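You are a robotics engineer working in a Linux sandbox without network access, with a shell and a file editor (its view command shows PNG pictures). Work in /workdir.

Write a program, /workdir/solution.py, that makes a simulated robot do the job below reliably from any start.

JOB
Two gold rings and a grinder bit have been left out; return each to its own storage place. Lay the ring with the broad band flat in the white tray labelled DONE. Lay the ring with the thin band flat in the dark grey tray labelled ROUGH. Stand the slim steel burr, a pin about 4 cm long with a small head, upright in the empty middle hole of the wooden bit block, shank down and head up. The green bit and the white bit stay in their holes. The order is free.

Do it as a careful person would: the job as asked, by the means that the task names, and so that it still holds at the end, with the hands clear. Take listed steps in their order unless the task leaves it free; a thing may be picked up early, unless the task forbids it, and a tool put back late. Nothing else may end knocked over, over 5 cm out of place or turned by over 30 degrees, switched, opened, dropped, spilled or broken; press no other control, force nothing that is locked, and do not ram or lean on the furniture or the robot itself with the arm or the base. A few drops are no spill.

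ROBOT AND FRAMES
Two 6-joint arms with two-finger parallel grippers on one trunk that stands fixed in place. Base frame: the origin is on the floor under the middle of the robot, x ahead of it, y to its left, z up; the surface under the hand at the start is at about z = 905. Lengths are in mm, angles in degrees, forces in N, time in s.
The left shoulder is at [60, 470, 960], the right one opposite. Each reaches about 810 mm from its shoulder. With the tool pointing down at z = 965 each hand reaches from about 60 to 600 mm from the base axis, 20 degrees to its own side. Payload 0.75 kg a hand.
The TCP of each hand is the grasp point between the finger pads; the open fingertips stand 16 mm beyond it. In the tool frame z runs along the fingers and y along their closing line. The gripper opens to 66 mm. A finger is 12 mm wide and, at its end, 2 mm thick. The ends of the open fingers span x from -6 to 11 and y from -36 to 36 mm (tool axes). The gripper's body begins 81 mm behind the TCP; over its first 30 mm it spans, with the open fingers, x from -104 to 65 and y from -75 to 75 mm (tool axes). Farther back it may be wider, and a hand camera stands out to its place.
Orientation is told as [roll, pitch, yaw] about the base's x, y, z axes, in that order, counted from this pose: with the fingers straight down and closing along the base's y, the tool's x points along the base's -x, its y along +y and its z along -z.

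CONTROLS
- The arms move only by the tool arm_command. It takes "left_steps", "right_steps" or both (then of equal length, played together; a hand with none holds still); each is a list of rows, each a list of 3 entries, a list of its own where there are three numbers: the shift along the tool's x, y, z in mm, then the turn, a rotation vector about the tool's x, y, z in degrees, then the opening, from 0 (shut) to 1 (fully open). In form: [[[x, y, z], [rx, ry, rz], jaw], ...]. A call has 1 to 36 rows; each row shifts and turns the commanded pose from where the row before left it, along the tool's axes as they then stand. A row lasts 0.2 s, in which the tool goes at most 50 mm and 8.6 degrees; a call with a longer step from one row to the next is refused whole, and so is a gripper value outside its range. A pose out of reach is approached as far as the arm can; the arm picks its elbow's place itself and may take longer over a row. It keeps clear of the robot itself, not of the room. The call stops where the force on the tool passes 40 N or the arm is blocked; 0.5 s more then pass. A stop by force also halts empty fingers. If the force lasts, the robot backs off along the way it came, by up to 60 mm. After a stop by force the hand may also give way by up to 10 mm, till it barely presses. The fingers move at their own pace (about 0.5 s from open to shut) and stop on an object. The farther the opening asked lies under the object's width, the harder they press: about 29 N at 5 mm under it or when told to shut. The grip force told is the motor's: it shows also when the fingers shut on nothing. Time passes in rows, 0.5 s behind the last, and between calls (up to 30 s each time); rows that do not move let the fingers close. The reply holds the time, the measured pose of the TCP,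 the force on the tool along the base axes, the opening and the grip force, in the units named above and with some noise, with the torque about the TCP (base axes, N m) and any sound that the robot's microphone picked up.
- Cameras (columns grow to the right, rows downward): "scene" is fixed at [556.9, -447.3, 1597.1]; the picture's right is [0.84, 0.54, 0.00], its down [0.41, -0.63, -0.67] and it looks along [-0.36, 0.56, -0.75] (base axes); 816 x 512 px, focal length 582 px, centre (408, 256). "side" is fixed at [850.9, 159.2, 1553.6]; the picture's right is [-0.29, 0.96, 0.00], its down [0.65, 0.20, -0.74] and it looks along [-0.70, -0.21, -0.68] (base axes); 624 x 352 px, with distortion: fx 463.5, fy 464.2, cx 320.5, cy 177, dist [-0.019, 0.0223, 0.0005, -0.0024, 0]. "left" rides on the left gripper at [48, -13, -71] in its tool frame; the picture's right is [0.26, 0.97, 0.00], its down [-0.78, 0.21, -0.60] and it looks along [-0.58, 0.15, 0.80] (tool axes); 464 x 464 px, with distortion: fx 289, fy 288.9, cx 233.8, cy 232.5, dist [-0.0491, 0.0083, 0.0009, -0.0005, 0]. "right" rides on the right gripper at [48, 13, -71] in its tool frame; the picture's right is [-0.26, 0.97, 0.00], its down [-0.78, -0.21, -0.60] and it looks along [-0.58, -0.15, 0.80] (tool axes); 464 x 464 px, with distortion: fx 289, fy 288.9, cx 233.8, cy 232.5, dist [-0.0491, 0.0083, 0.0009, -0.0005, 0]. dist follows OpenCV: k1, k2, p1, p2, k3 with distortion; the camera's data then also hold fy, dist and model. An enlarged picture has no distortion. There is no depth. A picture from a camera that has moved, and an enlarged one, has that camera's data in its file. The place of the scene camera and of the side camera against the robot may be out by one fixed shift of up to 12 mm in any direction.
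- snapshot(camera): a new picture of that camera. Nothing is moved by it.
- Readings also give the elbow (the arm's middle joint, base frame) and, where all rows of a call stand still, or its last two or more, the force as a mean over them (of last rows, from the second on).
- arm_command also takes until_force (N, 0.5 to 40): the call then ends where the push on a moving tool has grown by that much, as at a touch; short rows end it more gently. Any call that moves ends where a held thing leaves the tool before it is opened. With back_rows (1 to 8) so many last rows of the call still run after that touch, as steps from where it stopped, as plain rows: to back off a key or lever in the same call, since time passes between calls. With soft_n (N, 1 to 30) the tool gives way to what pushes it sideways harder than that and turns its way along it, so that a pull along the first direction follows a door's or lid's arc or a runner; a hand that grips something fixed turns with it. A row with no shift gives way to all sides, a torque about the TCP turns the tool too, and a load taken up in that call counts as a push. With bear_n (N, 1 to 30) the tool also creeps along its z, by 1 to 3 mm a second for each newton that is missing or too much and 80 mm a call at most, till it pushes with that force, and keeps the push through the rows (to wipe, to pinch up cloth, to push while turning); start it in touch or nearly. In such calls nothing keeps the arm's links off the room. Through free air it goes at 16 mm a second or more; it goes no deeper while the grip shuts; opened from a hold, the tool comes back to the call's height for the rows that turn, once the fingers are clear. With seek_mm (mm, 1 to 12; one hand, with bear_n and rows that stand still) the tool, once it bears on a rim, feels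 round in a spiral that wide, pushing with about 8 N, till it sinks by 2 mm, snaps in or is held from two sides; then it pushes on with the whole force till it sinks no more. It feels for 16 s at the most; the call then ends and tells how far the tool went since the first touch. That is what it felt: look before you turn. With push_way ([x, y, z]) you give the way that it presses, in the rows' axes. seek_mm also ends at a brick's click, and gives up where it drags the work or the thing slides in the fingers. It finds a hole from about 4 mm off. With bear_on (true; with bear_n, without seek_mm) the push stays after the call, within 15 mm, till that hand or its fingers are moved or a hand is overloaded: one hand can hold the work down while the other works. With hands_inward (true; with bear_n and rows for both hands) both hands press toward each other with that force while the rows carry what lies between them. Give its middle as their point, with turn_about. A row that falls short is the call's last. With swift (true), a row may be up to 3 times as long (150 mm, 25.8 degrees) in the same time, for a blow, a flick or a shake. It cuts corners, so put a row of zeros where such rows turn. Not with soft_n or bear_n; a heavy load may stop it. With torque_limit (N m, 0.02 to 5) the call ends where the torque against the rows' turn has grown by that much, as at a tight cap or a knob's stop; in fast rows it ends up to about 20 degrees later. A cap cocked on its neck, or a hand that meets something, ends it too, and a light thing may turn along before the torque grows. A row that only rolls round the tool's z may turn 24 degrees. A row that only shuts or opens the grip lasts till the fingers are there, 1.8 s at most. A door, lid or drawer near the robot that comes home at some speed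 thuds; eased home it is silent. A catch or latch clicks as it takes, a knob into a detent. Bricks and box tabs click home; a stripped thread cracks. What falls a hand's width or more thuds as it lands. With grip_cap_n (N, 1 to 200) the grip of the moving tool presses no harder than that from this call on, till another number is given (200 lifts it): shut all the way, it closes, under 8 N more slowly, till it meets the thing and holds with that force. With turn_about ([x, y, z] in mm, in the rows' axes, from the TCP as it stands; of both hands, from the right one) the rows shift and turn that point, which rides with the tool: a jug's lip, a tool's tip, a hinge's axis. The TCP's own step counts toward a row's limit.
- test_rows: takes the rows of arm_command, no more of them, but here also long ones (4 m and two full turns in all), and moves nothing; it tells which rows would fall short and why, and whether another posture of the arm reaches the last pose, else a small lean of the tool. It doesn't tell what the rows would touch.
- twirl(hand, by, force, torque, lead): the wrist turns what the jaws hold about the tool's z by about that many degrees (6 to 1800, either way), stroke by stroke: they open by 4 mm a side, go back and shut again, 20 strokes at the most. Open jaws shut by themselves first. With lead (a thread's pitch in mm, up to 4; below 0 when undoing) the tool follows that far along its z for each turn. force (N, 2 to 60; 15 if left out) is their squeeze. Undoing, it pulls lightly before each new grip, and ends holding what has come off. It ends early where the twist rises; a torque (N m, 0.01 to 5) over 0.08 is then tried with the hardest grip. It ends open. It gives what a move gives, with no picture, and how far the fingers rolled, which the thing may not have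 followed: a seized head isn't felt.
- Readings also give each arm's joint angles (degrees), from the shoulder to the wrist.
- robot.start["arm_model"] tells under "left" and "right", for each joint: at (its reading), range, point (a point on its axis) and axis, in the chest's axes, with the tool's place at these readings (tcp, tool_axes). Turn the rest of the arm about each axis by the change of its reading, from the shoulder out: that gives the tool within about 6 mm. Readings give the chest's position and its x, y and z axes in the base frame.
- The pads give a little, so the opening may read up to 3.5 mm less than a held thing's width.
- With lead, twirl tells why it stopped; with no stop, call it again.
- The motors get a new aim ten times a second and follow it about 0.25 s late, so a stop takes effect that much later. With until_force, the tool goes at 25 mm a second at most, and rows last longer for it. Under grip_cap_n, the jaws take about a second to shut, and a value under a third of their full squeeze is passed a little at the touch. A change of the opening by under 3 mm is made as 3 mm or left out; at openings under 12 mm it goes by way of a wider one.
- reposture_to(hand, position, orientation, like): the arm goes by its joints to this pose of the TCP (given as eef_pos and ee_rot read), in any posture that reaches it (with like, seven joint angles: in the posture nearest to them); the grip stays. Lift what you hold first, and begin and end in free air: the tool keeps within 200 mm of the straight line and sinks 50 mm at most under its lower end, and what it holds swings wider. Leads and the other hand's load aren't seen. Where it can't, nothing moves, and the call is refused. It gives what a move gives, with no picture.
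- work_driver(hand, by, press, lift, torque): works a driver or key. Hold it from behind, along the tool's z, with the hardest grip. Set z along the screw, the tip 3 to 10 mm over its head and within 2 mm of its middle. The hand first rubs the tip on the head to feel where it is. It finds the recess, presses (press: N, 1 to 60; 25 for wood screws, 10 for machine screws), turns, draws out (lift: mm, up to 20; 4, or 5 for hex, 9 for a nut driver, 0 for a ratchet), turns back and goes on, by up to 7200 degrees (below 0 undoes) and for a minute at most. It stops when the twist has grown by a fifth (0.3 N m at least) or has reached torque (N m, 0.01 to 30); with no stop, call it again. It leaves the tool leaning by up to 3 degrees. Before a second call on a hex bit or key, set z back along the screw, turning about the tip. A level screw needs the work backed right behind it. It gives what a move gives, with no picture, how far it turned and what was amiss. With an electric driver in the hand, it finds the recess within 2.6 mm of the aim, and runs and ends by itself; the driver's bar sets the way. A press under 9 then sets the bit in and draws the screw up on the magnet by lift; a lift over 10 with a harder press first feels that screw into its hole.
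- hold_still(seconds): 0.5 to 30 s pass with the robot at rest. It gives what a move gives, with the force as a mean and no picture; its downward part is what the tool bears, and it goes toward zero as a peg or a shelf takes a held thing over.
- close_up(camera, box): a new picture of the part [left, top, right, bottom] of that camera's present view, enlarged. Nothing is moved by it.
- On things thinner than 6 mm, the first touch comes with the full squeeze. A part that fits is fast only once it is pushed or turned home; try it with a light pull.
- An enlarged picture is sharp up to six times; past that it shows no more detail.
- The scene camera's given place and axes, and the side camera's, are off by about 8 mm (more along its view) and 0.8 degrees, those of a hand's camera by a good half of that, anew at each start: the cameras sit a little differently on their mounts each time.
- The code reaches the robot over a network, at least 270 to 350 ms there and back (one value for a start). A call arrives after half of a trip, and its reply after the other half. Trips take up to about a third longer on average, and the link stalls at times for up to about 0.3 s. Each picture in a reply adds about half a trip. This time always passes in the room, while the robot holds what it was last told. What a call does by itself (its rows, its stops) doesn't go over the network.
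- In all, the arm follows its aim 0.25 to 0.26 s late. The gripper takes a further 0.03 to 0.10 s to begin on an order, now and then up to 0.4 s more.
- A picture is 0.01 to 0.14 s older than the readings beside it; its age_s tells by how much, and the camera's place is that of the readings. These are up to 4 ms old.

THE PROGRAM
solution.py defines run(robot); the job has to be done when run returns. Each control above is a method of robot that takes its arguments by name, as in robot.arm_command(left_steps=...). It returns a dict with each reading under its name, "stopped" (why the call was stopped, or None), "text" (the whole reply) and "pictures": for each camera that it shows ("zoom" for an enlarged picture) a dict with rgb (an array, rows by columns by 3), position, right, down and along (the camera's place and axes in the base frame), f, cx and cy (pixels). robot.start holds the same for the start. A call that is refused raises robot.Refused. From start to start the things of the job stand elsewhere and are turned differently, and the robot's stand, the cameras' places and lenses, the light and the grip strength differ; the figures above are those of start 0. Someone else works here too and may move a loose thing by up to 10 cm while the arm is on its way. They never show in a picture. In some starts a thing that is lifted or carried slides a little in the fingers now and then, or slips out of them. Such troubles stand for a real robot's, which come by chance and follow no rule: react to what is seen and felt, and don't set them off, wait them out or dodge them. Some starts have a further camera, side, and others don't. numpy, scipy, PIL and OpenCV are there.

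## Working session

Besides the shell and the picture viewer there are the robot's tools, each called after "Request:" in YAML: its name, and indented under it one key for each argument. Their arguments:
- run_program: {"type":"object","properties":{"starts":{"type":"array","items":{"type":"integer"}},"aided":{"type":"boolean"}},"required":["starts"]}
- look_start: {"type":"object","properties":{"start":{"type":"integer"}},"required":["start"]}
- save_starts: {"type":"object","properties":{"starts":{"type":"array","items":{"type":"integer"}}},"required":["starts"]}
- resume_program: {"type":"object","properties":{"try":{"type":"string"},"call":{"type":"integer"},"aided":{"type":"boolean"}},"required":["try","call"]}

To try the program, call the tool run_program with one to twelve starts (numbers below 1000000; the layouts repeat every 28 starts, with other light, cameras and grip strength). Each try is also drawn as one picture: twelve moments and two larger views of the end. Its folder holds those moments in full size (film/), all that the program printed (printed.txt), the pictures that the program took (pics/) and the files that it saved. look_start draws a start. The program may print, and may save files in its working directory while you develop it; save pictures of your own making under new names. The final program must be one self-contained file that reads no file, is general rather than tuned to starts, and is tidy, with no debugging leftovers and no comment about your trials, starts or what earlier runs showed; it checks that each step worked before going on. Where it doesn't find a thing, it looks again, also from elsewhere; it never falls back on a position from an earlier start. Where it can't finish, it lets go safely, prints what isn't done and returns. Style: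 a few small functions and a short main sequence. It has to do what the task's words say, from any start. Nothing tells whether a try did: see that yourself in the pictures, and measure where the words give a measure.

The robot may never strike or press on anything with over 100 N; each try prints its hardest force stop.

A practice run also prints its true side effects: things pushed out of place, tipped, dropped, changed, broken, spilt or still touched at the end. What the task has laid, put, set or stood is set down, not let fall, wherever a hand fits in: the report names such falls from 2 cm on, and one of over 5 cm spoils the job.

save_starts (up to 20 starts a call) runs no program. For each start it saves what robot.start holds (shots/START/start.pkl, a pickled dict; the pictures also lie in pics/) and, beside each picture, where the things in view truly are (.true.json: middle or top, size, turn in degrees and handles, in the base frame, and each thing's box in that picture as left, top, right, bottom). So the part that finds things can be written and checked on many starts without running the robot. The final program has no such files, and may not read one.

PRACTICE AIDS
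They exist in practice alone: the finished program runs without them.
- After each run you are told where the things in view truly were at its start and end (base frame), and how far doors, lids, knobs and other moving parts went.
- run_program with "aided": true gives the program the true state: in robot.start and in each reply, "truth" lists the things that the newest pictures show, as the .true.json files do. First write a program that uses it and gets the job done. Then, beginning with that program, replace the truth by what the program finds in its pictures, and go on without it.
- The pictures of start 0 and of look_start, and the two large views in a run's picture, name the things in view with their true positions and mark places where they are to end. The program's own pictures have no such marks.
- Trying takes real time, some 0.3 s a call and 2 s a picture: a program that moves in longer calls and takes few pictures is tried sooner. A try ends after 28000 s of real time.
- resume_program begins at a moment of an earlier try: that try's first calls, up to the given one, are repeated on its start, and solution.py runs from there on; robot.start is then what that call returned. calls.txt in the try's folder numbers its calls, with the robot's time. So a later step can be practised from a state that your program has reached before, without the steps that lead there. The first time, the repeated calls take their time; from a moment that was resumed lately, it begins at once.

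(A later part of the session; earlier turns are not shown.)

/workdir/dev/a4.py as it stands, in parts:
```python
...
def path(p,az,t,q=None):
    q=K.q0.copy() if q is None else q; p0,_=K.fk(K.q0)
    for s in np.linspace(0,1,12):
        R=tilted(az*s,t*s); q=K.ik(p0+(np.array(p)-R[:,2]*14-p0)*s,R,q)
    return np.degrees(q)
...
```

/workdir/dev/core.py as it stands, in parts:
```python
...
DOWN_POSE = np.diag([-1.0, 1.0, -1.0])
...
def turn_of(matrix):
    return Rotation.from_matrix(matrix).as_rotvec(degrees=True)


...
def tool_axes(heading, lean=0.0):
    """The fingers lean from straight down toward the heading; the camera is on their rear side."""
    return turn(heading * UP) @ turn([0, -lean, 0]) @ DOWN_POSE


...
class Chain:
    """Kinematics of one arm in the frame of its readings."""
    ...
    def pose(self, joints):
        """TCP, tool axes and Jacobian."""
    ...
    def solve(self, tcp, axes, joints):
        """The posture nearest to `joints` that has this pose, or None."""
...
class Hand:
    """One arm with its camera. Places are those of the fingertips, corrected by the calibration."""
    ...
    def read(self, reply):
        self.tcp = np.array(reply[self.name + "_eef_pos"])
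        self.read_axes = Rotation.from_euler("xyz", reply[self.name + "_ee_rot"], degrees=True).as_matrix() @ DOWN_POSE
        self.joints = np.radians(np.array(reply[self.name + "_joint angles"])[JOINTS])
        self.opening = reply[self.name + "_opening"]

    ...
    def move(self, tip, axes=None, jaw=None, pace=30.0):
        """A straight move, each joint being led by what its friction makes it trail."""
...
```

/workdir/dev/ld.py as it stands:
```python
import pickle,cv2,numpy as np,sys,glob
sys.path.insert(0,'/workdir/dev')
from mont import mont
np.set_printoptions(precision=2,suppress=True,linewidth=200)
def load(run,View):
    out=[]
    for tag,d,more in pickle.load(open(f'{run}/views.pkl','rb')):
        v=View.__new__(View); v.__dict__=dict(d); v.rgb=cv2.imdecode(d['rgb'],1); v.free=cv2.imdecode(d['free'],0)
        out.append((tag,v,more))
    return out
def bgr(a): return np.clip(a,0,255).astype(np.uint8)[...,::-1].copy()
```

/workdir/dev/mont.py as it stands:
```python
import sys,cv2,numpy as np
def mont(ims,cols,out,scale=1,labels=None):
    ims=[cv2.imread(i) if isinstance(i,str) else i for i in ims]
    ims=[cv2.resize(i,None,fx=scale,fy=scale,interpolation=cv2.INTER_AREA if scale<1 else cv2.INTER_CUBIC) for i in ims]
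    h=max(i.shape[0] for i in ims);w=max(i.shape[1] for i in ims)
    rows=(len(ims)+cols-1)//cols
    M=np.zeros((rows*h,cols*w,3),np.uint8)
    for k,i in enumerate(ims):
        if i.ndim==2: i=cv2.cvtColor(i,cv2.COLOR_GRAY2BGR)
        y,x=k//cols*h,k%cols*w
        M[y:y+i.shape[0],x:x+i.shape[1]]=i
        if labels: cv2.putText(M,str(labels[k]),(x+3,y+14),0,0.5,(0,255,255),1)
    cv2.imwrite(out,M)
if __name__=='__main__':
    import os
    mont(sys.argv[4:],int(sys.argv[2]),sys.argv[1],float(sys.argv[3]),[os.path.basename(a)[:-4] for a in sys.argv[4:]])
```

```bash
cd /workdir && for s in 0 5 8; do echo == $s; cut -c1-420 runs/008_start$s/log.txt | grep -v "^left_\|^right_\(ee\|joint\|elbow\|wrist\)\|^chest"; done; cat > dev/show.py <<'E'
import sys; sys.path.insert(0,'/workdir/dev')
from ld import *
class View: pass
cols=int(sys.argv[1]); scale=float(sys.argv[2]); tags=sys.argv[3].split(','); ims=[];lab=[]
for r in sys.argv[4:]:
    for k,(tag,v,m) in enumerate(load(r,View)):
        if tags==['*'] or any(tag.startswith(t) for t in tags): ims.append(bgr(v.rgb)); lab.append(f'{r.split("start")[-1]}:{k} {tag}')
mont(ims,cols,'/workdir/out/m1.png',scale,lab); print(len(ims))
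E
python3 dev/show.py 7 0.55 '*' runs/008_start{0,5,8}
```

```text
== 0
right mounts [[1.78 2.21 2.06]
 [2.02 2.21 1.57]
 [1.88 2.2  2.05]
 [1.89 2.27 1.93]]
[ 0.45 -2.29 -0.76 -5.3 ] [102, 73, 67, 94, 8, 81]
hole [ 440.43 -196.08  925.  ] 1.0906215
burr [ 337.49 -105.48  907.4 ] -2.2024565041065216 0.426913
burr [ 323.4  -104.62  907.4 ] 0.8451081588864326 0.33497494
burr [ 336.42 -104.11  907.4 ] -1.3053099140524864 0.39207828
down [-2.34  1.24  4.6 ]
 nudge [-0.44  2.26  4.4 ]
 nudge [-0.38  2.53  4.44]
 nudge [-0.34  2.39  4.4 ]
burr [ 328.96 -104.14  907.4 ] -1.2204459104686975 0.43045357
opening 1.9 [0.72 2.87 4.24]
([338.0, -96.0, 908.0], -84.0, 86, [902.0, 913.0])
end [16.77  0.   15.35] pin [0.75 0.   0.66]
opening 1.9
([340.0, -95.0, 962.0], -86.0, 87, [957.0, 967.0])
(1.0, -45, array([ 55.01,  27.58,  83.04, -46.6 ,  83.86, 109.79]))
opening 1.9
hole [ 439.3  -198.33  925.  ] 0.22198638
([441.0, -186.0, 1020.0], -72.0, 0, [1001.0, 1039.0])
opening 1.9
hole [ 436.69 -195.07  925.  ] 0.89542
([433.0, -185.0, 989.0], -72.0, 0, [970.0, 1008.0])
triang [ 444.25 -205.1   916.48]
opening 1.9
hole [ 445.43 -205.38  916.48] 0.9207151
([437.0, -190.0, 963.0], -72.0, 0, [944.0, 982.0])
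triang [ 443.88 -204.18  917.31]
 nudge [1.54 1.41 1.73]
 nudge [1.43 1.2  1.53]
 nudge [1.11 0.88 1.43]
 nudge [0.7  0.24 0.75]
 nudge [0.59 0.33 0.55]
 nudge [0.5  0.34 0.35]
([444.0, -193.0, 961.0], -72.0, 1, [942.0, 980.0]) ([443.0, -192.0, 915.0], -136.0, 0, [905.0, 925.0])
   STOP stopped in row 5 (right hand): it sank and bears again, or is held from two sides; the commanded pose is now the measured one
clock: 89.1
right_contact_force: [-4.9, -7.3, -2.2]
right_mean force: [2.16, 3.41, 9.79]
right_opening: 1.9
right_gripper_force: 28.9
right joints allow a turn about the tool's z of: [60.0, -280.0]
the right tool went since the first touch: [-1.9, -3.8, -4.8]
stopped in row 5 (right hand): it sank and bears again, or is held from two sides; the commanded pose is now the measured one
after seek [ -0.08  -2.66 -21.1 ]
([445.0, -197.0, 941.0], -76.0, 21, [922.0, 960.0]) ([441.0, -192.0, 915.0], -137.0, 0, [905.0, 925.0])
([439.0, -197.0, 936.0], -74.0, 12, [917.0, 956.0])
([440.0, -195.0, 934.0], -74.0, 6, [915.0, 953.0])
real time 150 cpu 4
== 5
right mounts [[ 0.61  1.37 -2.33]
 [ 0.67  1.34 -2.47]
 [ 0.56  1.36 -2.34]
 [ 0.55  1.28 -2.2 ]]
[-1.81 -1.06 -3.24 -3.26] [113, 83, 29, 129, 12, 91]
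hole [ 283.92 -254.26  925.  ] 1.2373815
burr [ 337.35 -150.01  907.4 ] -1.6883476674556732 0.44657928
burr [ 317.89 -146.68  907.4 ] -1.9560427442193031 0.3598546
burr [ 325.26 -148.69  907.4 ] -1.57611333578825 0.39839146
down [-3.58  2.73  4.44]
 nudge [-2.98  2.86  4.34]
 nudge [-2.48  3.    4.34]
 nudge [-2.48  2.89  4.34]
burr [ 338.82 -149.46  907.4 ] -1.0836244896054268 0.49677408
opening 1.9 [-0.43  3.15  4.2 ]
([339.0, -147.0, 910.0], -94.0, 80, [903.0, 917.0])
end [-0.61  0.    1.57] pin [0.75 0.   0.66]
opening 1.9
([339.0, -144.0, 963.0], -95.0, 80, [956.0, 971.0])
(np.float64(21.88896743910795), 15, array([ 65.45, -24.43, 148.68, -64.12,  36.11,  95.79]))
opening 1.9
hole [ 277.48 -262.36  925.  ] 0.6443894
([283.0, -251.0, 1009.0], -97.0, 9, [990.0, 1029.0])
opening 1.9
hole [ 271.21 -263.25  925.  ] 0.45331398
([271.0, -260.0, 976.0], -97.0, 9, [956.0, 995.0])
triang [ 285.08 -261.62  918.12]
opening 1.9
hole [ 273.91 -249.14  918.12] 0.40487528
([276.0, -260.0, 952.0], -97.0, 9, [932.0, 971.0])
triang [ 274.37 -258.38  922.49]
 nudge [ 0.31 -0.69 -0.15]
 nudge [-0.64 -0.7  -0.79]
 nudge [-0.02 -0.79 -0.37]
 nudge [-0.02 -0.27  0.03]
 nudge [-0.35 -0.83 -0.4 ]
 nudge [-0.13 -0.31  0.12]
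([273.0, -253.0, 952.0], -97.0, 9, [932.0, 971.0]) ([285.0, -253.0, 915.0], 123.0, 0, [905.0, 925.0])
clock: 97.0
right_contact_force: [-0.5, 11.3, 16.5]
right_mean force: [-0.36, -0.68, 12.61]
right_opening: 1.9
right_gripper_force: 33.6
right joints allow a turn about the tool's z of: [60.0, -280.0]
the right tool went since the first touch: [1.5, 3.0, -0.6]
after seek [ 4.46  6.69 -2.54]
([277.0, -246.0, 949.0], -94.0, 11, [929.0, 968.0]) ([285.0, -252.0, 915.0], 123.0, 0, [905.0, 925.0])
([230.0, -280.0, 907.0], 116.0, 86, [903.0, 912.0])
([230.0, -280.0, 907.0], 116.0, 86, [903.0, 912.0])
real time 163 cpu 3
== 8
right mounts [[-1.73  3.53  3.42]
 [-2.1   4.5   1.56]
 [ 2.05  2.18 -3.08]
 [-1.83  3.72  3.42]]
[ 2.58  0.94 -1.45 -5.73] [77, 67, 56, 95, 7, 47]
hole [ 432.49 -255.48  925.  ] 1.1878538
burr [ 341.14 -155.71  907.4 ] -0.7435439229011536 0.43743673
burr [ 316.94 -153.77  907.4 ] -4.303421393036842 0.2685963
burr [ 328.7  -155.24  907.4 ] 1.097390592098236 0.22721922
down [-0.3   1.93  0.44]
 nudge [ 0.68 -0.22  0.66]
 nudge [0.18 0.27 0.67]
 nudge [0.18 0.78 0.16]
burr [ 341.15 -154.77  907.4 ] -1.5825095549225807 0.39114392
opening 1.8 [0.28 0.9  0.17]
([339.0, -149.0, 908.0], 82.0, 92, [904.0, 912.0])
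end [0.89 0.   2.73] pin [0.75 0.   0.66]
opening 1.8
([337.0, -148.0, 961.0], 79.0, 92, [957.0, 966.0])
(0.0, 85, array([   9.46,    9.01,  111.19,   54.13,   60.07, -106.27]))
opening 1.8
hole [ 425.22 -258.29  925.  ] 0.57499254
([435.0, -259.0, 1008.0], -109.0, 6, [989.0, 1028.0])
opening 1.8
hole [ 437.41 -260.67  925.  ] 0.34360856
([429.0, -268.0, 978.0], -109.0, 6, [958.0, 997.0])
triang [ 426.21 -276.57  936.19]
opening 1.8
hole [ 438.15 -288.71  936.19] 0.4269219
([428.0, -289.0, 972.0], -109.0, 6, [952.0, 991.0])
triang [ 428.77 -285.23  939.12]
 nudge [ 0.36 -1.95 -2.27]
 nudge [ 0.45 -1.97 -2.19]
 nudge [ 0.01 -0.39 -2.61]
 nudge [ 0.13 -0.39 -1.8 ]
 nudge [ 0.27 -0.87 -1.49]
 nudge [ 0.68 -0.97 -1.49]
([435.0, -290.0, 969.0], -110.0, 7, [950.0, 988.0]) ([435.0, -250.0, 915.0], -5.0, 0, [905.0, 925.0])
clock: 102.2
right_contact_force: [-11.4, 0.3, 9.9]
right_mean force: [1.27, -0.12, 10.38]
right_opening: 1.8
right_gripper_force: 32.0
right joints allow a turn about the tool's z of: [290.0, -50.0]
the right tool went since the first touch: [-2.0, 3.6, -0.1]
after seek [  1.45   2.61 -42.21]
([436.0, -288.0, 927.0], -110.0, 6, [908.0, 946.0]) ([435.0, -250.0, 915.0], -5.0, 0, [905.0, 925.0])
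([429.0, -281.0, 917.0], -155.0, 54, [903.0, 931.0])
([426.0, -289.0, 907.0], 69.0, 87, [903.0, 912.0])
real time 170 cpu 4
42
```

View /workdir/out/m1.png

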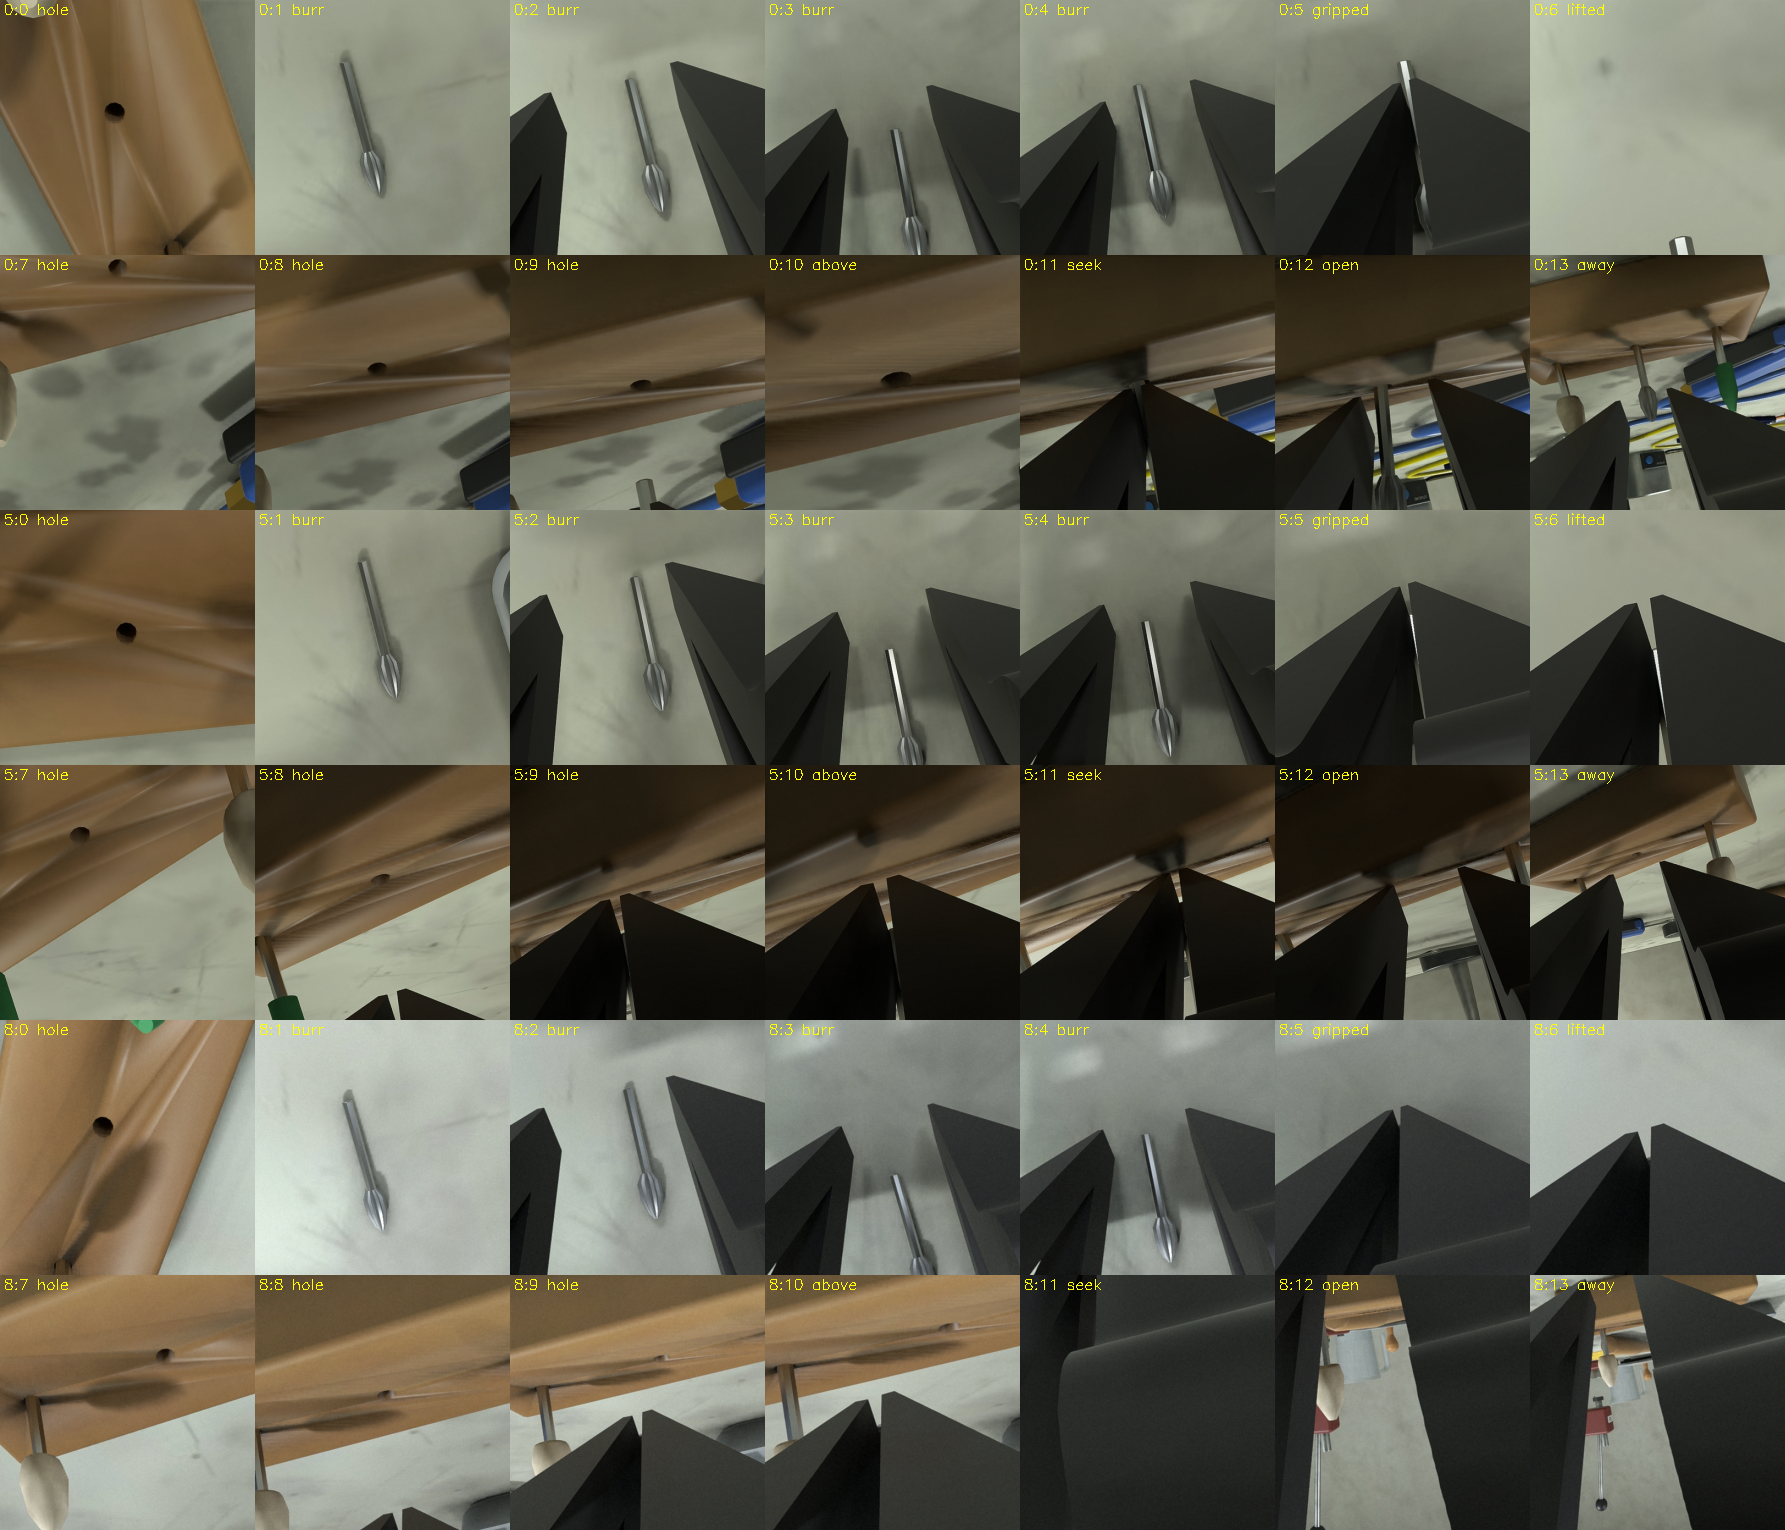

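```bash
cd /workdir && cat > /tmp/v3.py <<'E'
import sys,time; sys.path.insert(0,'/workdir/dev')
from ld import *
exec(open('dev/core.py').read()+open('dev/see.py').read())
ims=[];lab=[]
for s in (0,5,8):
    for tag,v,m in load(f'runs/008_start{s}',View):
        if tag in('burr','gripped'):
            im=bgr(v.rgb); im[v.free==0,2]=200; ims.append(im)
mont(ims,5,'out/m1.png',0.6)
E
python3 /tmp/v3.py
cat > dev/e7.py <<'E'
def run(robot):
    h=Hand(robot,'right'); l=Hand(robot,'left')
    l.move(np.array([260,380,1075.]),tool_axes(0))
    rng=np.random.default_rng(int(abs(h.tcp[1])*10)); log=[]
    BAND=np.radians([0.25,0.88,0.52,0.35,0.35,0.35])
    for P,hd in [((443,-192),-45),((330,-250),75)]:
        h.move(np.array([*P,1050.]),tool_axes(hd,15)); h.move(np.array([*P,1020.]),tool_axes(hd,45))
        rec=[]
        for k in range(26):
            now=h.chain.solve(h.tcp,h.read_axes,h.joints)
            cmd=now+BAND*rng.uniform(-1.3,1.3,6)
            for n in (2,3):
                rows=[]
                for j in [cmd]*n:
                    (b,ba),h.commanded=h.commanded,h.chain.pose(j)[:2]
                    rows.append([(ba.T@(h.commanded[0]-b)).tolist(),turn_of(ba.T@h.commanded[1]).tolist(),1.0])
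                r=robot.arm_command(right_steps=rows); h.read(r)
                rec.append((r['clock'],n,cmd,h.chain.solve(h.tcp,h.read_axes,h.joints),h.joints,h.tcp))
        log.append(rec)
        h.move(np.array([*P,1050.]),tool_axes(hd,15))
    _pickle.dump(log,open('id.pkl','wb'))
E
cat dev/core.py dev/see.py dev/e7.py dev/spy.py > solution.py
```

```text
(no output)
```

Request:
run_program:
  starts: [0,5,8]

```text
start 0: the program ran to its end; ended at 166 s after 111 calls; force stops 0; side effects: none; picture: runs/009_start0/film.png
truly, at the start (base frame, mm): broad cast ring middle [262.0, 132.0, 908.0], turned 68.0 degrees; white ring tray top [378.0, 236.0, 908.0], turned -33.0 degrees; rough ring middle [304.0, 18.0, 907.0], turned -85.0 degrees; grey ring tray top [414.0, 20.0, 908.0], turned -82.0 degrees; steel burr bit middle [339.0, -100.0, 908.0], turned 90.0 degrees; bit block middle hole top [443.0, -192.0, 915.0], turned -136.0 degrees; white ring tray middle [378.0, 236.0, 913.0], turned -33.0 degrees; white felt bob middle [421.0, -213.0, 935.0], turned -137.0 degrees; grey ring tray middle [414.0, 20.0, 913.0], turned -82.0 degrees; green rubber point middle [463.0, -171.0, 936.0], turned -136.0 degrees; wooden bit block middle [443.0, -192.0, 915.0], turned -136.0 degrees; wooden ring stick middle [518.0, 60.0, 916.0], turned 94.0 degrees; blow gun trigger middle [522.0, -213.0, 914.0], turned to -0.0 degrees (shut 0.0, open 14.0); yellow polishing cloth middle [602.0, 202.0, 906.0], its own corners [[690.0, 118.0, 906.0], [686.0, 285.0, 907.0], [519.0, 283.0, 908.0], [522.0, 117.0, 906.0]], 100% lying open; blue blow gun middle [546.0, -185.0, 914.0], turned 90.0 degrees; red rouge bar middle [600.0, -10.0, 916.0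], turned 100.0 degrees
truly, at the end (base frame, mm): broad cast ring middle [262.0, 132.0, 908.0], turned 68.0 degrees; white ring tray top [378.0, 236.0, 908.0], turned -33.0 degrees; rough ring middle [304.0, 18.0, 907.0], turned -85.0 degrees; grey ring tray top [414.0, 20.0, 908.0], turned -82.0 degrees; steel burr bit middle [339.0, -100.0, 908.0], turned 90.0 degrees; bit block middle hole top [443.0, -192.0, 915.0], turned -136.0 degrees; white felt bob middle [421.0, -213.0, 935.0], turned -137.0 degrees; wooden bit block middle [443.0, -192.0, 915.0], turned -136.0 degrees; green rubber point middle [463.0, -171.0, 936.0], turned -136.0 degrees; blow gun trigger middle [522.0, -213.0, 914.0], turned to -0.0 degrees (shut 0.0, open 14.0); white ring tray middle [378.0, 236.0, 913.0], turned -33.0 degrees; blue blow gun middle [546.0, -185.0, 914.0], turned 90.0 degrees; grey ring tray middle [414.0, 20.0, 913.0], turned -82.0 degrees; blue blow gun hose middle [618.0, -298.0, 910.0]; bench scale tare button middle [534.0, 525.0, 924.0], slid to -0.0 (shut 0.0, open 2.0); wooden ring stick middle [518.0, 60.0, 916.0], turned 94.0 degrees
truly, parts that move: blow gun trigger turns from 0 (shut) to 14 (open) degrees: -0 at the start, -0 to -0 on the way, -0 at the end; bench scale tare button slides from 0 (shut) to 2 (open) mm: -0 at the start, -0 to -0 on the way, -0 at the end; red air cock turns from 0 (shut) to 90 (open) degrees: 90 at the start, 90 to 90 on the way, 90 at the end

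start 5: the program ran to its end; ended at 166 s after 111 calls; force stops 0; side effects: none; picture: runs/009_start5/film.png
truly, at the start (base frame, mm): broad cast ring middle [271.0, 76.0, 908.0], turned 84.0 degrees; white ring tray top [402.0, 178.0, 908.0], turned 20.0 degrees; rough ring middle [239.0, -37.0, 907.0], turned -100.0 degrees; grey ring tray top [364.0, -43.0, 908.0], turned -81.0 degrees; steel burr bit middle [339.0, -150.0, 908.0], turned 90.0 degrees; bit block middle hole top [285.0, -253.0, 915.0], turned 123.0 degrees; white felt bob middle [269.0, -228.0, 935.0], turned 123.0 degrees; green rubber point middle [302.0, -277.0, 936.0], turned 123.0 degrees; wooden bit block middle [285.0, -253.0, 915.0], turned 123.0 degrees; grey ring tray middle [364.0, -43.0, 913.0], turned -81.0 degrees; white ring tray middle [402.0, 178.0, 913.0], turned 20.0 degrees; wooden ring stick middle [518.0, 10.0, 916.0], turned 94.0 degrees; blow gun trigger middle [522.0, -263.0, 914.0], turned to -0.0 degrees (shut 0.0, open 14.0); blue blow gun middle [546.0, -235.0, 914.0], turned 90.0 degrees; red rouge bar middle [600.0, -60.0, 916.0], turned 100.0 degrees; yellow polishing cloth middle [602.0, 153.0, 906.0], its own corners [[690.0, 68.0, 906.0], [686.0, 236.0, 907.0], [519.0, 234.0, 908.0], [522.0, 67.0, 906.0]], 100% lying open
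truly, at the end (base frame, mm): broad cast ring middle [271.0, 76.0, 908.0], turned 84.0 degrees; white ring tray top [402.0, 178.0, 908.0], turned 20.0 degrees; rough ring middle [239.0, -37.0, 907.0], turned -100.0 degrees; grey ring tray top [364.0, -43.0, 908.0], turned -81.0 degrees; steel burr bit middle [339.0, -150.0, 908.0], turned 90.0 degrees; bit block middle hole top [285.0, -253.0, 915.0], turned 123.0 degrees; green rubber point middle [302.0, -277.0, 936.0], turned 123.0 degrees; white felt bob middle [269.0, -228.0, 935.0], turned 123.0 degrees; wooden bit block middle [285.0, -253.0, 915.0], turned 123.0 degrees; blow gun trigger middle [522.0, -263.0, 914.0], turned to -0.0 degrees (shut 0.0, open 14.0); blue blow gun middle [546.0, -235.0, 914.0], turned 90.0 degrees; grey ring tray middle [364.0, -43.0, 913.0], turned -81.0 degrees; white ring tray middle [402.0, 178.0, 913.0], turned 20.0 degrees; wooden ring stick middle [518.0, 10.0, 916.0], turned 94.0 degrees; bench scale tare button middle [534.0, 475.0, 924.0], slid to -0.0 (shut 0.0, open 2.0); blue blow gun hose middle [618.0, -348.0, 910.0]
truly, parts that move: blow gun trigger turns from 0 (shut) to 14 (open) degrees: -0 at the start, -0 to -0 on the way, -0 at the end; bench scale tare button slides from 0 (shut) to 2 (open) mm: -0 at the start, -0 to -0 on the way, -0 at the end

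start 8: the program ran to its end; ended at 167 s after 111 calls; force stops 0; side effects: none; picture: runs/009_start8/film.png
truly, at the start (base frame, mm): broad cast ring middle [254.0, 128.0, 908.0], turned 66.0 degrees; white ring tray top [412.0, 274.0, 908.0], turned 86.0 degrees; rough ring middle [299.0, 10.0, 907.0], turned 64.0 degrees; grey ring tray top [411.0, -31.0, 908.0], turned -90.0 degrees; steel burr bit middle [339.0, -150.0, 908.0], turned 90.0 degrees; bit block middle hole top [435.0, -250.0, 915.0], turned -5.0 degrees; grey ring tray middle [411.0, -31.0, 913.0], turned -90.0 degrees; green rubber point middle [406.0, -249.0, 936.0], turned -5.0 degrees; white ring tray middle [412.0, 274.0, 913.0], turned 86.0 degrees; wooden bit block middle [435.0, -250.0, 915.0], turned -5.0 degrees; white felt bob middle [465.0, -252.0, 935.0], turned -5.0 degrees; wooden ring stick middle [518.0, 10.0, 916.0], turned 94.0 degrees; blow gun trigger middle [522.0, -263.0, 914.0], turned to -0.0 degrees (shut 0.0, open 14.0); blue blow gun middle [546.0, -235.0, 914.0], turned 90.0 degrees; red rouge bar middle [600.0, -60.0, 916.0], turned 100.0 degrees; yellow polishing cloth middle [602.0, 152.0, 906.0], its own corners [[690.0, 68.0, 906.0], [686.0, 235.0, 907.0], [519.0, 233.0, 908.0], [522.0, 67.0, 906.0]], 100% lying open
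truly, at the end (base frame, mm): broad cast ring middle [254.0, 128.0, 908.0], turned 66.0 degrees; white ring tray top [412.0, 274.0, 908.0], turned 86.0 degrees; rough ring middle [299.0, 10.0, 907.0], turned 64.0 degrees; grey ring tray top [411.0, -31.0, 908.0], turned -90.0 degrees; steel burr bit middle [339.0, -150.0, 908.0], turned 90.0 degrees; bit block middle hole top [435.0, -250.0, 915.0], turned -5.0 degrees; green rubber point middle [406.0, -249.0, 936.0], turned -5.0 degrees; white felt bob middle [465.0, -252.0, 935.0], turned -5.0 degrees; wooden bit block middle [435.0, -250.0, 915.0], turned -5.0 degrees; blow gun trigger middle [522.0, -263.0, 914.0], turned to -0.0 degrees (shut 0.0, open 14.0); white ring tray middle [412.0, 274.0, 913.0], turned 86.0 degrees; blue blow gun middle [546.0, -235.0, 914.0], turned 90.0 degrees; grey ring tray middle [411.0, -31.0, 913.0], turned -90.0 degrees; bench scale tare button middle [534.0, 475.0, 924.0], slid to -0.0 (shut 0.0, open 2.0); wooden ring stick middle [518.0, 10.0, 916.0], turned 94.0 degrees; blue blow gun hose middle [618.0, -348.0, 910.0]
truly, parts that move: blow gun trigger turns from 0 (shut) to 14 (open) degrees: -0 at the start, -0 to -0 on the way, -0 at the end; bench scale tare button slides from 0 (shut) to 2 (open) mm: -0 at the start, -0 to -0 on the way, -0 at the end
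```

View /workdir/out/m1.png

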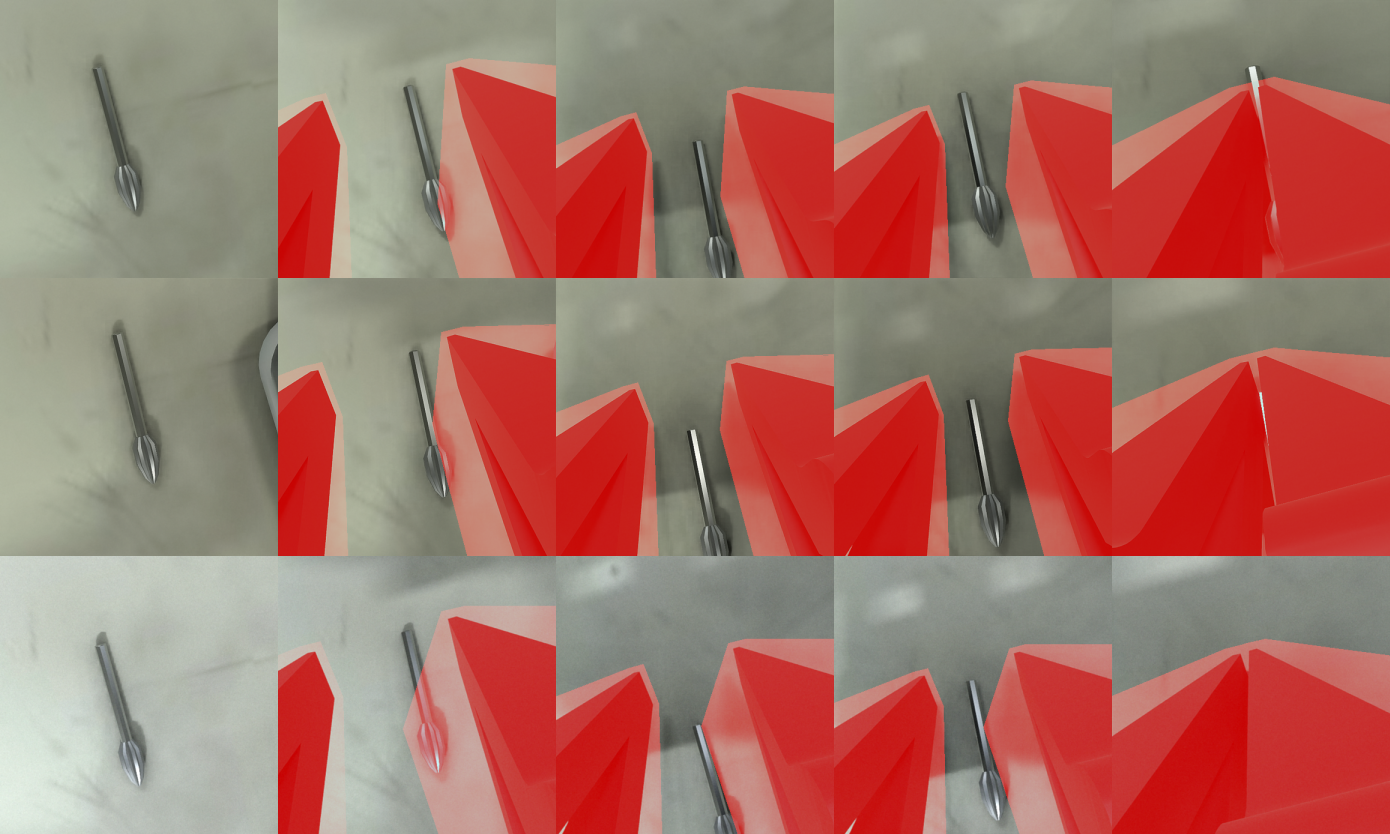

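```bash
cd /workdir && cat > dev/a7.py <<'E'
import pickle,numpy as np
from scipy.optimize import least_squares
np.set_printoptions(precision=3,suppress=True,linewidth=200)
def sim(p,t,n,cmd,q):
    tau,sag,band,fast=np.exp(p[0]),p[1],p[2],0.08
    out=[]
    for k in range(1,len(t)):
        x=q[k-1]; T=t[k]-t[k-1]; t0=T-(0.2*n[k]+0.5)+0.25
        for s in np.arange(0,T,0.02):
            a=np.clip((s-t0)/0.2,0,1); e=cmd[k-1]*(1-a)+cmd[k]*a+sag-x
            c=np.clip(e,-band,band); x+=0.02*(c/tau+(e-c)/fast)
        out.append(x)
    return np.array(out)
for s in (0,5,8):
    for rec in pickle.load(open(f'runs/009_start{s}/id.pkl','rb')):
        t=np.array([r[0] for r in rec]);n=[r[1] for r in rec];cmd=np.degrees([r[2] for r in rec]);q=np.degrees([r[3] for r in rec])
        print(s,q[0].round(),'dt',np.diff(t)[:4])
        for j in range(6):
            f=least_squares(lambda p:sim(p,t,n,cmd[:,j],q[:,j])-q[1:,j],[2,0,[.25,.88,.52,.3,.3,.3][j]],diff_step=1e-2,x_scale=[1,.1,.1],bounds=([-2,-1,0],[5,1,2]))
            print('   j',j,'tau %.1f sag %.3f band %.3f rms %.3f  (move rms %.3f)'%(np.exp(f.x[0]),f.x[1],f.x[2],f.fun.std(),np.diff(q[:,j]).std()))
E
python3 dev/a7.py
```

```text
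0 [ 54.  24.  73. -44.  92. 101.] dt [1.5 1.3 1.4 1.3]
   j 0 tau 32.6 sag 0.006 band 0.180 rms 0.034  (move rms 0.068)
   j 1 tau 56.1 sag 0.207 band 0.941 rms 0.036  (move rms 0.077)
   j 2 tau 6.4 sag -0.007 band 0.325 rms 0.107  (move rms 0.161)
   j 3 tau 146.7 sag 0.259 band 0.150 rms 0.091  (move rms 0.174)
   j 4 tau 33.1 sag 0.078 band 0.329 rms 0.087  (move rms 0.100)
   j 5 tau 148.4 sag -0.008 band 0.172 rms 0.067  (move rms 0.111)
0 [ 17. -19. 127.  47.  55. -80.] dt [1.4 1.3 1.5 1.3]
   j 0 tau 122.6 sag -0.422 band 0.129 rms 0.103  (move rms 0.220)
   j 1 tau 89.5 sag 0.166 band 0.838 rms 0.073  (move rms 0.152)
   j 2 tau 12.8 sag 0.185 band 0.320 rms 0.084  (move rms 0.170)
   j 3 tau 84.4 sag 0.603 band 0.160 rms 0.130  (move rms 0.308)
   j 4 tau 123.8 sag 0.345 band 0.151 rms 0.134  (move rms 0.242)
   j 5 tau 146.9 sag -0.647 band 0.214 rms 0.168  (move rms 0.305)
5 [ 54.  25.  73. -44.  92. 101.] dt [1.5 1.3 1.5 1.2]
   j 0 tau 22.3 sag -0.032 band 0.162 rms 0.035  (move rms 0.060)
   j 1 tau 57.7 sag 0.145 band 0.708 rms 0.091  (move rms 0.135)
   j 2 tau 5.0 sag -0.085 band 0.328 rms 0.098  (move rms 0.136)
   j 3 tau 148.4 sag 0.325 band 0.119 rms 0.089  (move rms 0.224)
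   j 4 tau 108.8 sag 0.010 band 0.203 rms 0.079  (move rms 0.112)
   j 5 tau 148.4 sag -0.125 band 0.160 rms 0.070  (move rms 0.156)
5 [ 17. -19. 127.  48.  56. -81.] dt [1.4 1.4 1.4 1.3]
   j 0 tau 140.3 sag -0.433 band 0.106 rms 0.077  (move rms 0.233)
   j 1 tau 113.2 sag 0.107 band 0.724 rms 0.043  (move rms 0.134)
   j 2 tau 10.4 sag 0.133 band 0.448 rms 0.035  (move rms 0.086)
   j 3 tau 148.4 sag 0.644 band 0.269 rms 0.143  (move rms 0.262)
   j 4 tau 146.7 sag 0.967 band 0.650 rms 0.132  (move rms 0.240)
   j 5 tau 148.4 sag -0.673 band 0.317 rms 0.203  (move rms 0.291)
8 [ 54.  24.  73. -43.  92. 101.] dt [1.5 1.2 1.5 1.4]
   j 0 tau 39.5 sag -0.085 band 0.181 rms 0.049  (move rms 0.080)
   j 1 tau 48.4 sag 0.228 band 0.908 rms 0.084  (move rms 0.116)
   j 2 tau 17.8 sag -0.085 band 0.418 rms 0.175  (move rms 0.216)
   j 3 tau 144.5 sag 0.382 band 0.223 rms 0.075  (move rms 0.210)
   j 4 tau 148.4 sag -0.055 band 0.205 rms 0.102  (move rms 0.139)
   j 5 tau 148.4 sag -0.036 band 0.123 rms 0.089  (move rms 0.171)
8 [ 18. -20. 127.  48.  56. -79.] dt [1.5 1.3 1.5 1.3]
   j 0 tau 148.4 sag -0.497 band 0.210 rms 0.144  (move rms 0.202)
   j 1 tau 41.7 sag 0.028 band 0.852 rms 0.050  (move rms 0.061)
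   j 2 tau 20.8 sag 0.266 band 0.329 rms 0.075  (move rms 0.198)
   j 3 tau 148.4 sag 0.428 band 0.145 rms 0.161  (move rms 0.286)
   j 4 tau 132.3 sag 0.406 band 0.135 rms 0.132  (move rms 0.234)
   j 5 tau 148.4 sag -0.488 band 0.192 rms 0.192  (move rms 0.307)
```

```bash
cd /workdir && cat > dev/a8.py <<'E'
import pickle,numpy as np,sys
sys.path.insert(0,'dev')
from core import *
np.set_printoptions(precision=3,suppress=True,linewidth=200)
SAG={0:[[.006,.207,-.007,.259,.078,-.008],[-.422,.166,.185,.603,.345,-.647]],5:[[-.032,.145,-.085,.325,.01,-.125],[-.433,.107,.133,.644,.5,-.673]],8:[[-.085,.228,-.085,.382,-.055,-.036],[-.497,.028,.266,.428,.406,-.488]]}
for s in (0,5,8):
    st=pickle.load(open(f'shots/{s}/start.pkl','rb')); ch=Chain(st,'right')
    print(s,st['right_eef_pos'],st['right_ee_rot'],st['right_joint angles'],st['arm_model']['right']['at'],ch.tcp, turn_of(ch.tool@DOWN_POSE.T))
    for rec,sag in zip(pickle.load(open(f'runs/009_start{s}/id.pkl','rb')),SAG[s]):
        q=rec[0][3]; p,R,J=ch.pose(q); d=J@np.radians(sag)
        w=d[3:]; print('   shift',d[:3],'rot',np.degrees(w),'shift at start',d[:3]-np.cross(w,p-st['right_eef_pos']))
        print('   derived-read',np.degrees(np.mean([r[3]-r[4] for r in rec],0)),np.degrees(np.std([r[3]-r[4] for r in rec],0)))
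E
python3 dev/a8.py
```

```text
0 [263.8, -120.4, 1101.4] [-0.5, 0.3, 0.1] [59.7, 10.3, 0.0, 68.7, 0.0, 101.6, 59.6] [59.75, 10.34, 0.0, 68.74, 0.01, 101.56, 59.64] [ 263.9 -120.3 1101.7] [-0.539  0.286  0.057]
   shift [-0.606  0.366 -2.173] rot [-0.066  0.357 -0.074] shift at start [-0.079  0.668 -1.182]
   derived-read [ 0.003  0.01   0.013  0.004 -0.005  0.008] [0.037 0.037 0.054 0.039 0.05  0.044]
   shift [-0.134 -0.74  -1.009] rot [0.334 0.307 0.091] shift at start [ 0.023 -1.251  0.141]
   derived-read [-0.029  0.046  0.003  0.024 -0.002 -0.07 ] [0.045 0.048 0.044 0.054 0.053 0.062]
5 [262.3, -124.0, 1100.6] [-0.6, 0.3, 0.1] [59.7, 9.5, 0.0, 70.1, 0.0, 101.1, 59.5] [59.67, 9.46, 0.0, 70.1, 0.02, 101.13, 59.54] [ 262.4 -124.2 1100.7] [-0.587  0.318  0.086]
   shift [-0.326  0.519 -1.508] rot [0.074 0.362 0.009] shift at start [ 0.129  0.396 -0.32 ]
   derived-read [ 0.024 -0.004 -0.015  0.005  0.004  0.016] [0.029 0.043 0.052 0.039 0.047 0.044]
   shift [-0.454 -0.604 -0.318] rot [0.402 0.289 0.199] shift at start [-0.599 -1.284  0.961]
   derived-read [ 0.009  0.007 -0.01   0.008 -0.004 -0.008] [0.038 0.033 0.048 0.049 0.06  0.055]
8 [268.6, -110.4, 1101.6] [-0.6, 0.3, 0.0] [59.9, 12.8, 0.0, 65.3, 0.0, 102.6, 59.9] [59.91, 12.78, 0.0, 65.29, -0.01, 102.59, 59.88] [ 268.3 -110.4 1101.5] [-0.579  0.281 -0.014]
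   shift [ 0.005  0.521 -2.314] rot [ 0.124  0.389 -0.067] shift at start [ 0.578  0.561 -1.031]
   derived-read [-0.024  0.024 -0.077  0.004  0.038 -0.047] [0.033 0.042 0.062 0.046 0.053 0.038]
   shift [-0.519 -1.558 -1.131] rot [0.218 0.351 0.004] shift at start [-0.123 -1.815 -0.227]
   derived-read [ 0.012  0.009 -0.045 -0.02   0.013  0.048] [0.041 0.038 0.045 0.055 0.051 0.067]
```

```bash
cd /workdir && cat > dev/a9.py <<'E'
import pickle,numpy as np,cv2,sys
sys.path.insert(0,'dev')
from mont import mont
ims=[]
for s in (0,8):
    for rec in pickle.load(open(f'runs/009_start{s}/id.pkl','rb')):
        cmd=np.degrees([r[2] for r in rec]);q=np.degrees([r[3] for r in rec]); n=np.array([r[1] for r in rec])
        for j in range(6):
            im=np.full((300,300,3),255,np.uint8); k=120
            for g in np.arange(-1.2,1.21,0.2):
                c=(0,0,0) if abs(g)<.01 else (220,220,220)
                cv2.line(im,(int(150+k*g),0),(int(150+k*g),300),c); cv2.line(im,(0,int(150+2*k*g)),(300,int(150+2*k*g)),c)
            for e,d,m in zip(cmd[1:,j]-q[:-1,j],np.diff(q[:,j]),n[1:]):
                cv2.circle(im,(int(150+k*e),int(150-2*k*d)),3,(0,0,255) if m==2 else (255,0,0),-1)
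            ims.append(im)
mont(ims,6,'out/m1.png')
E
python3 dev/a9.py
```

```text
(no output)
```

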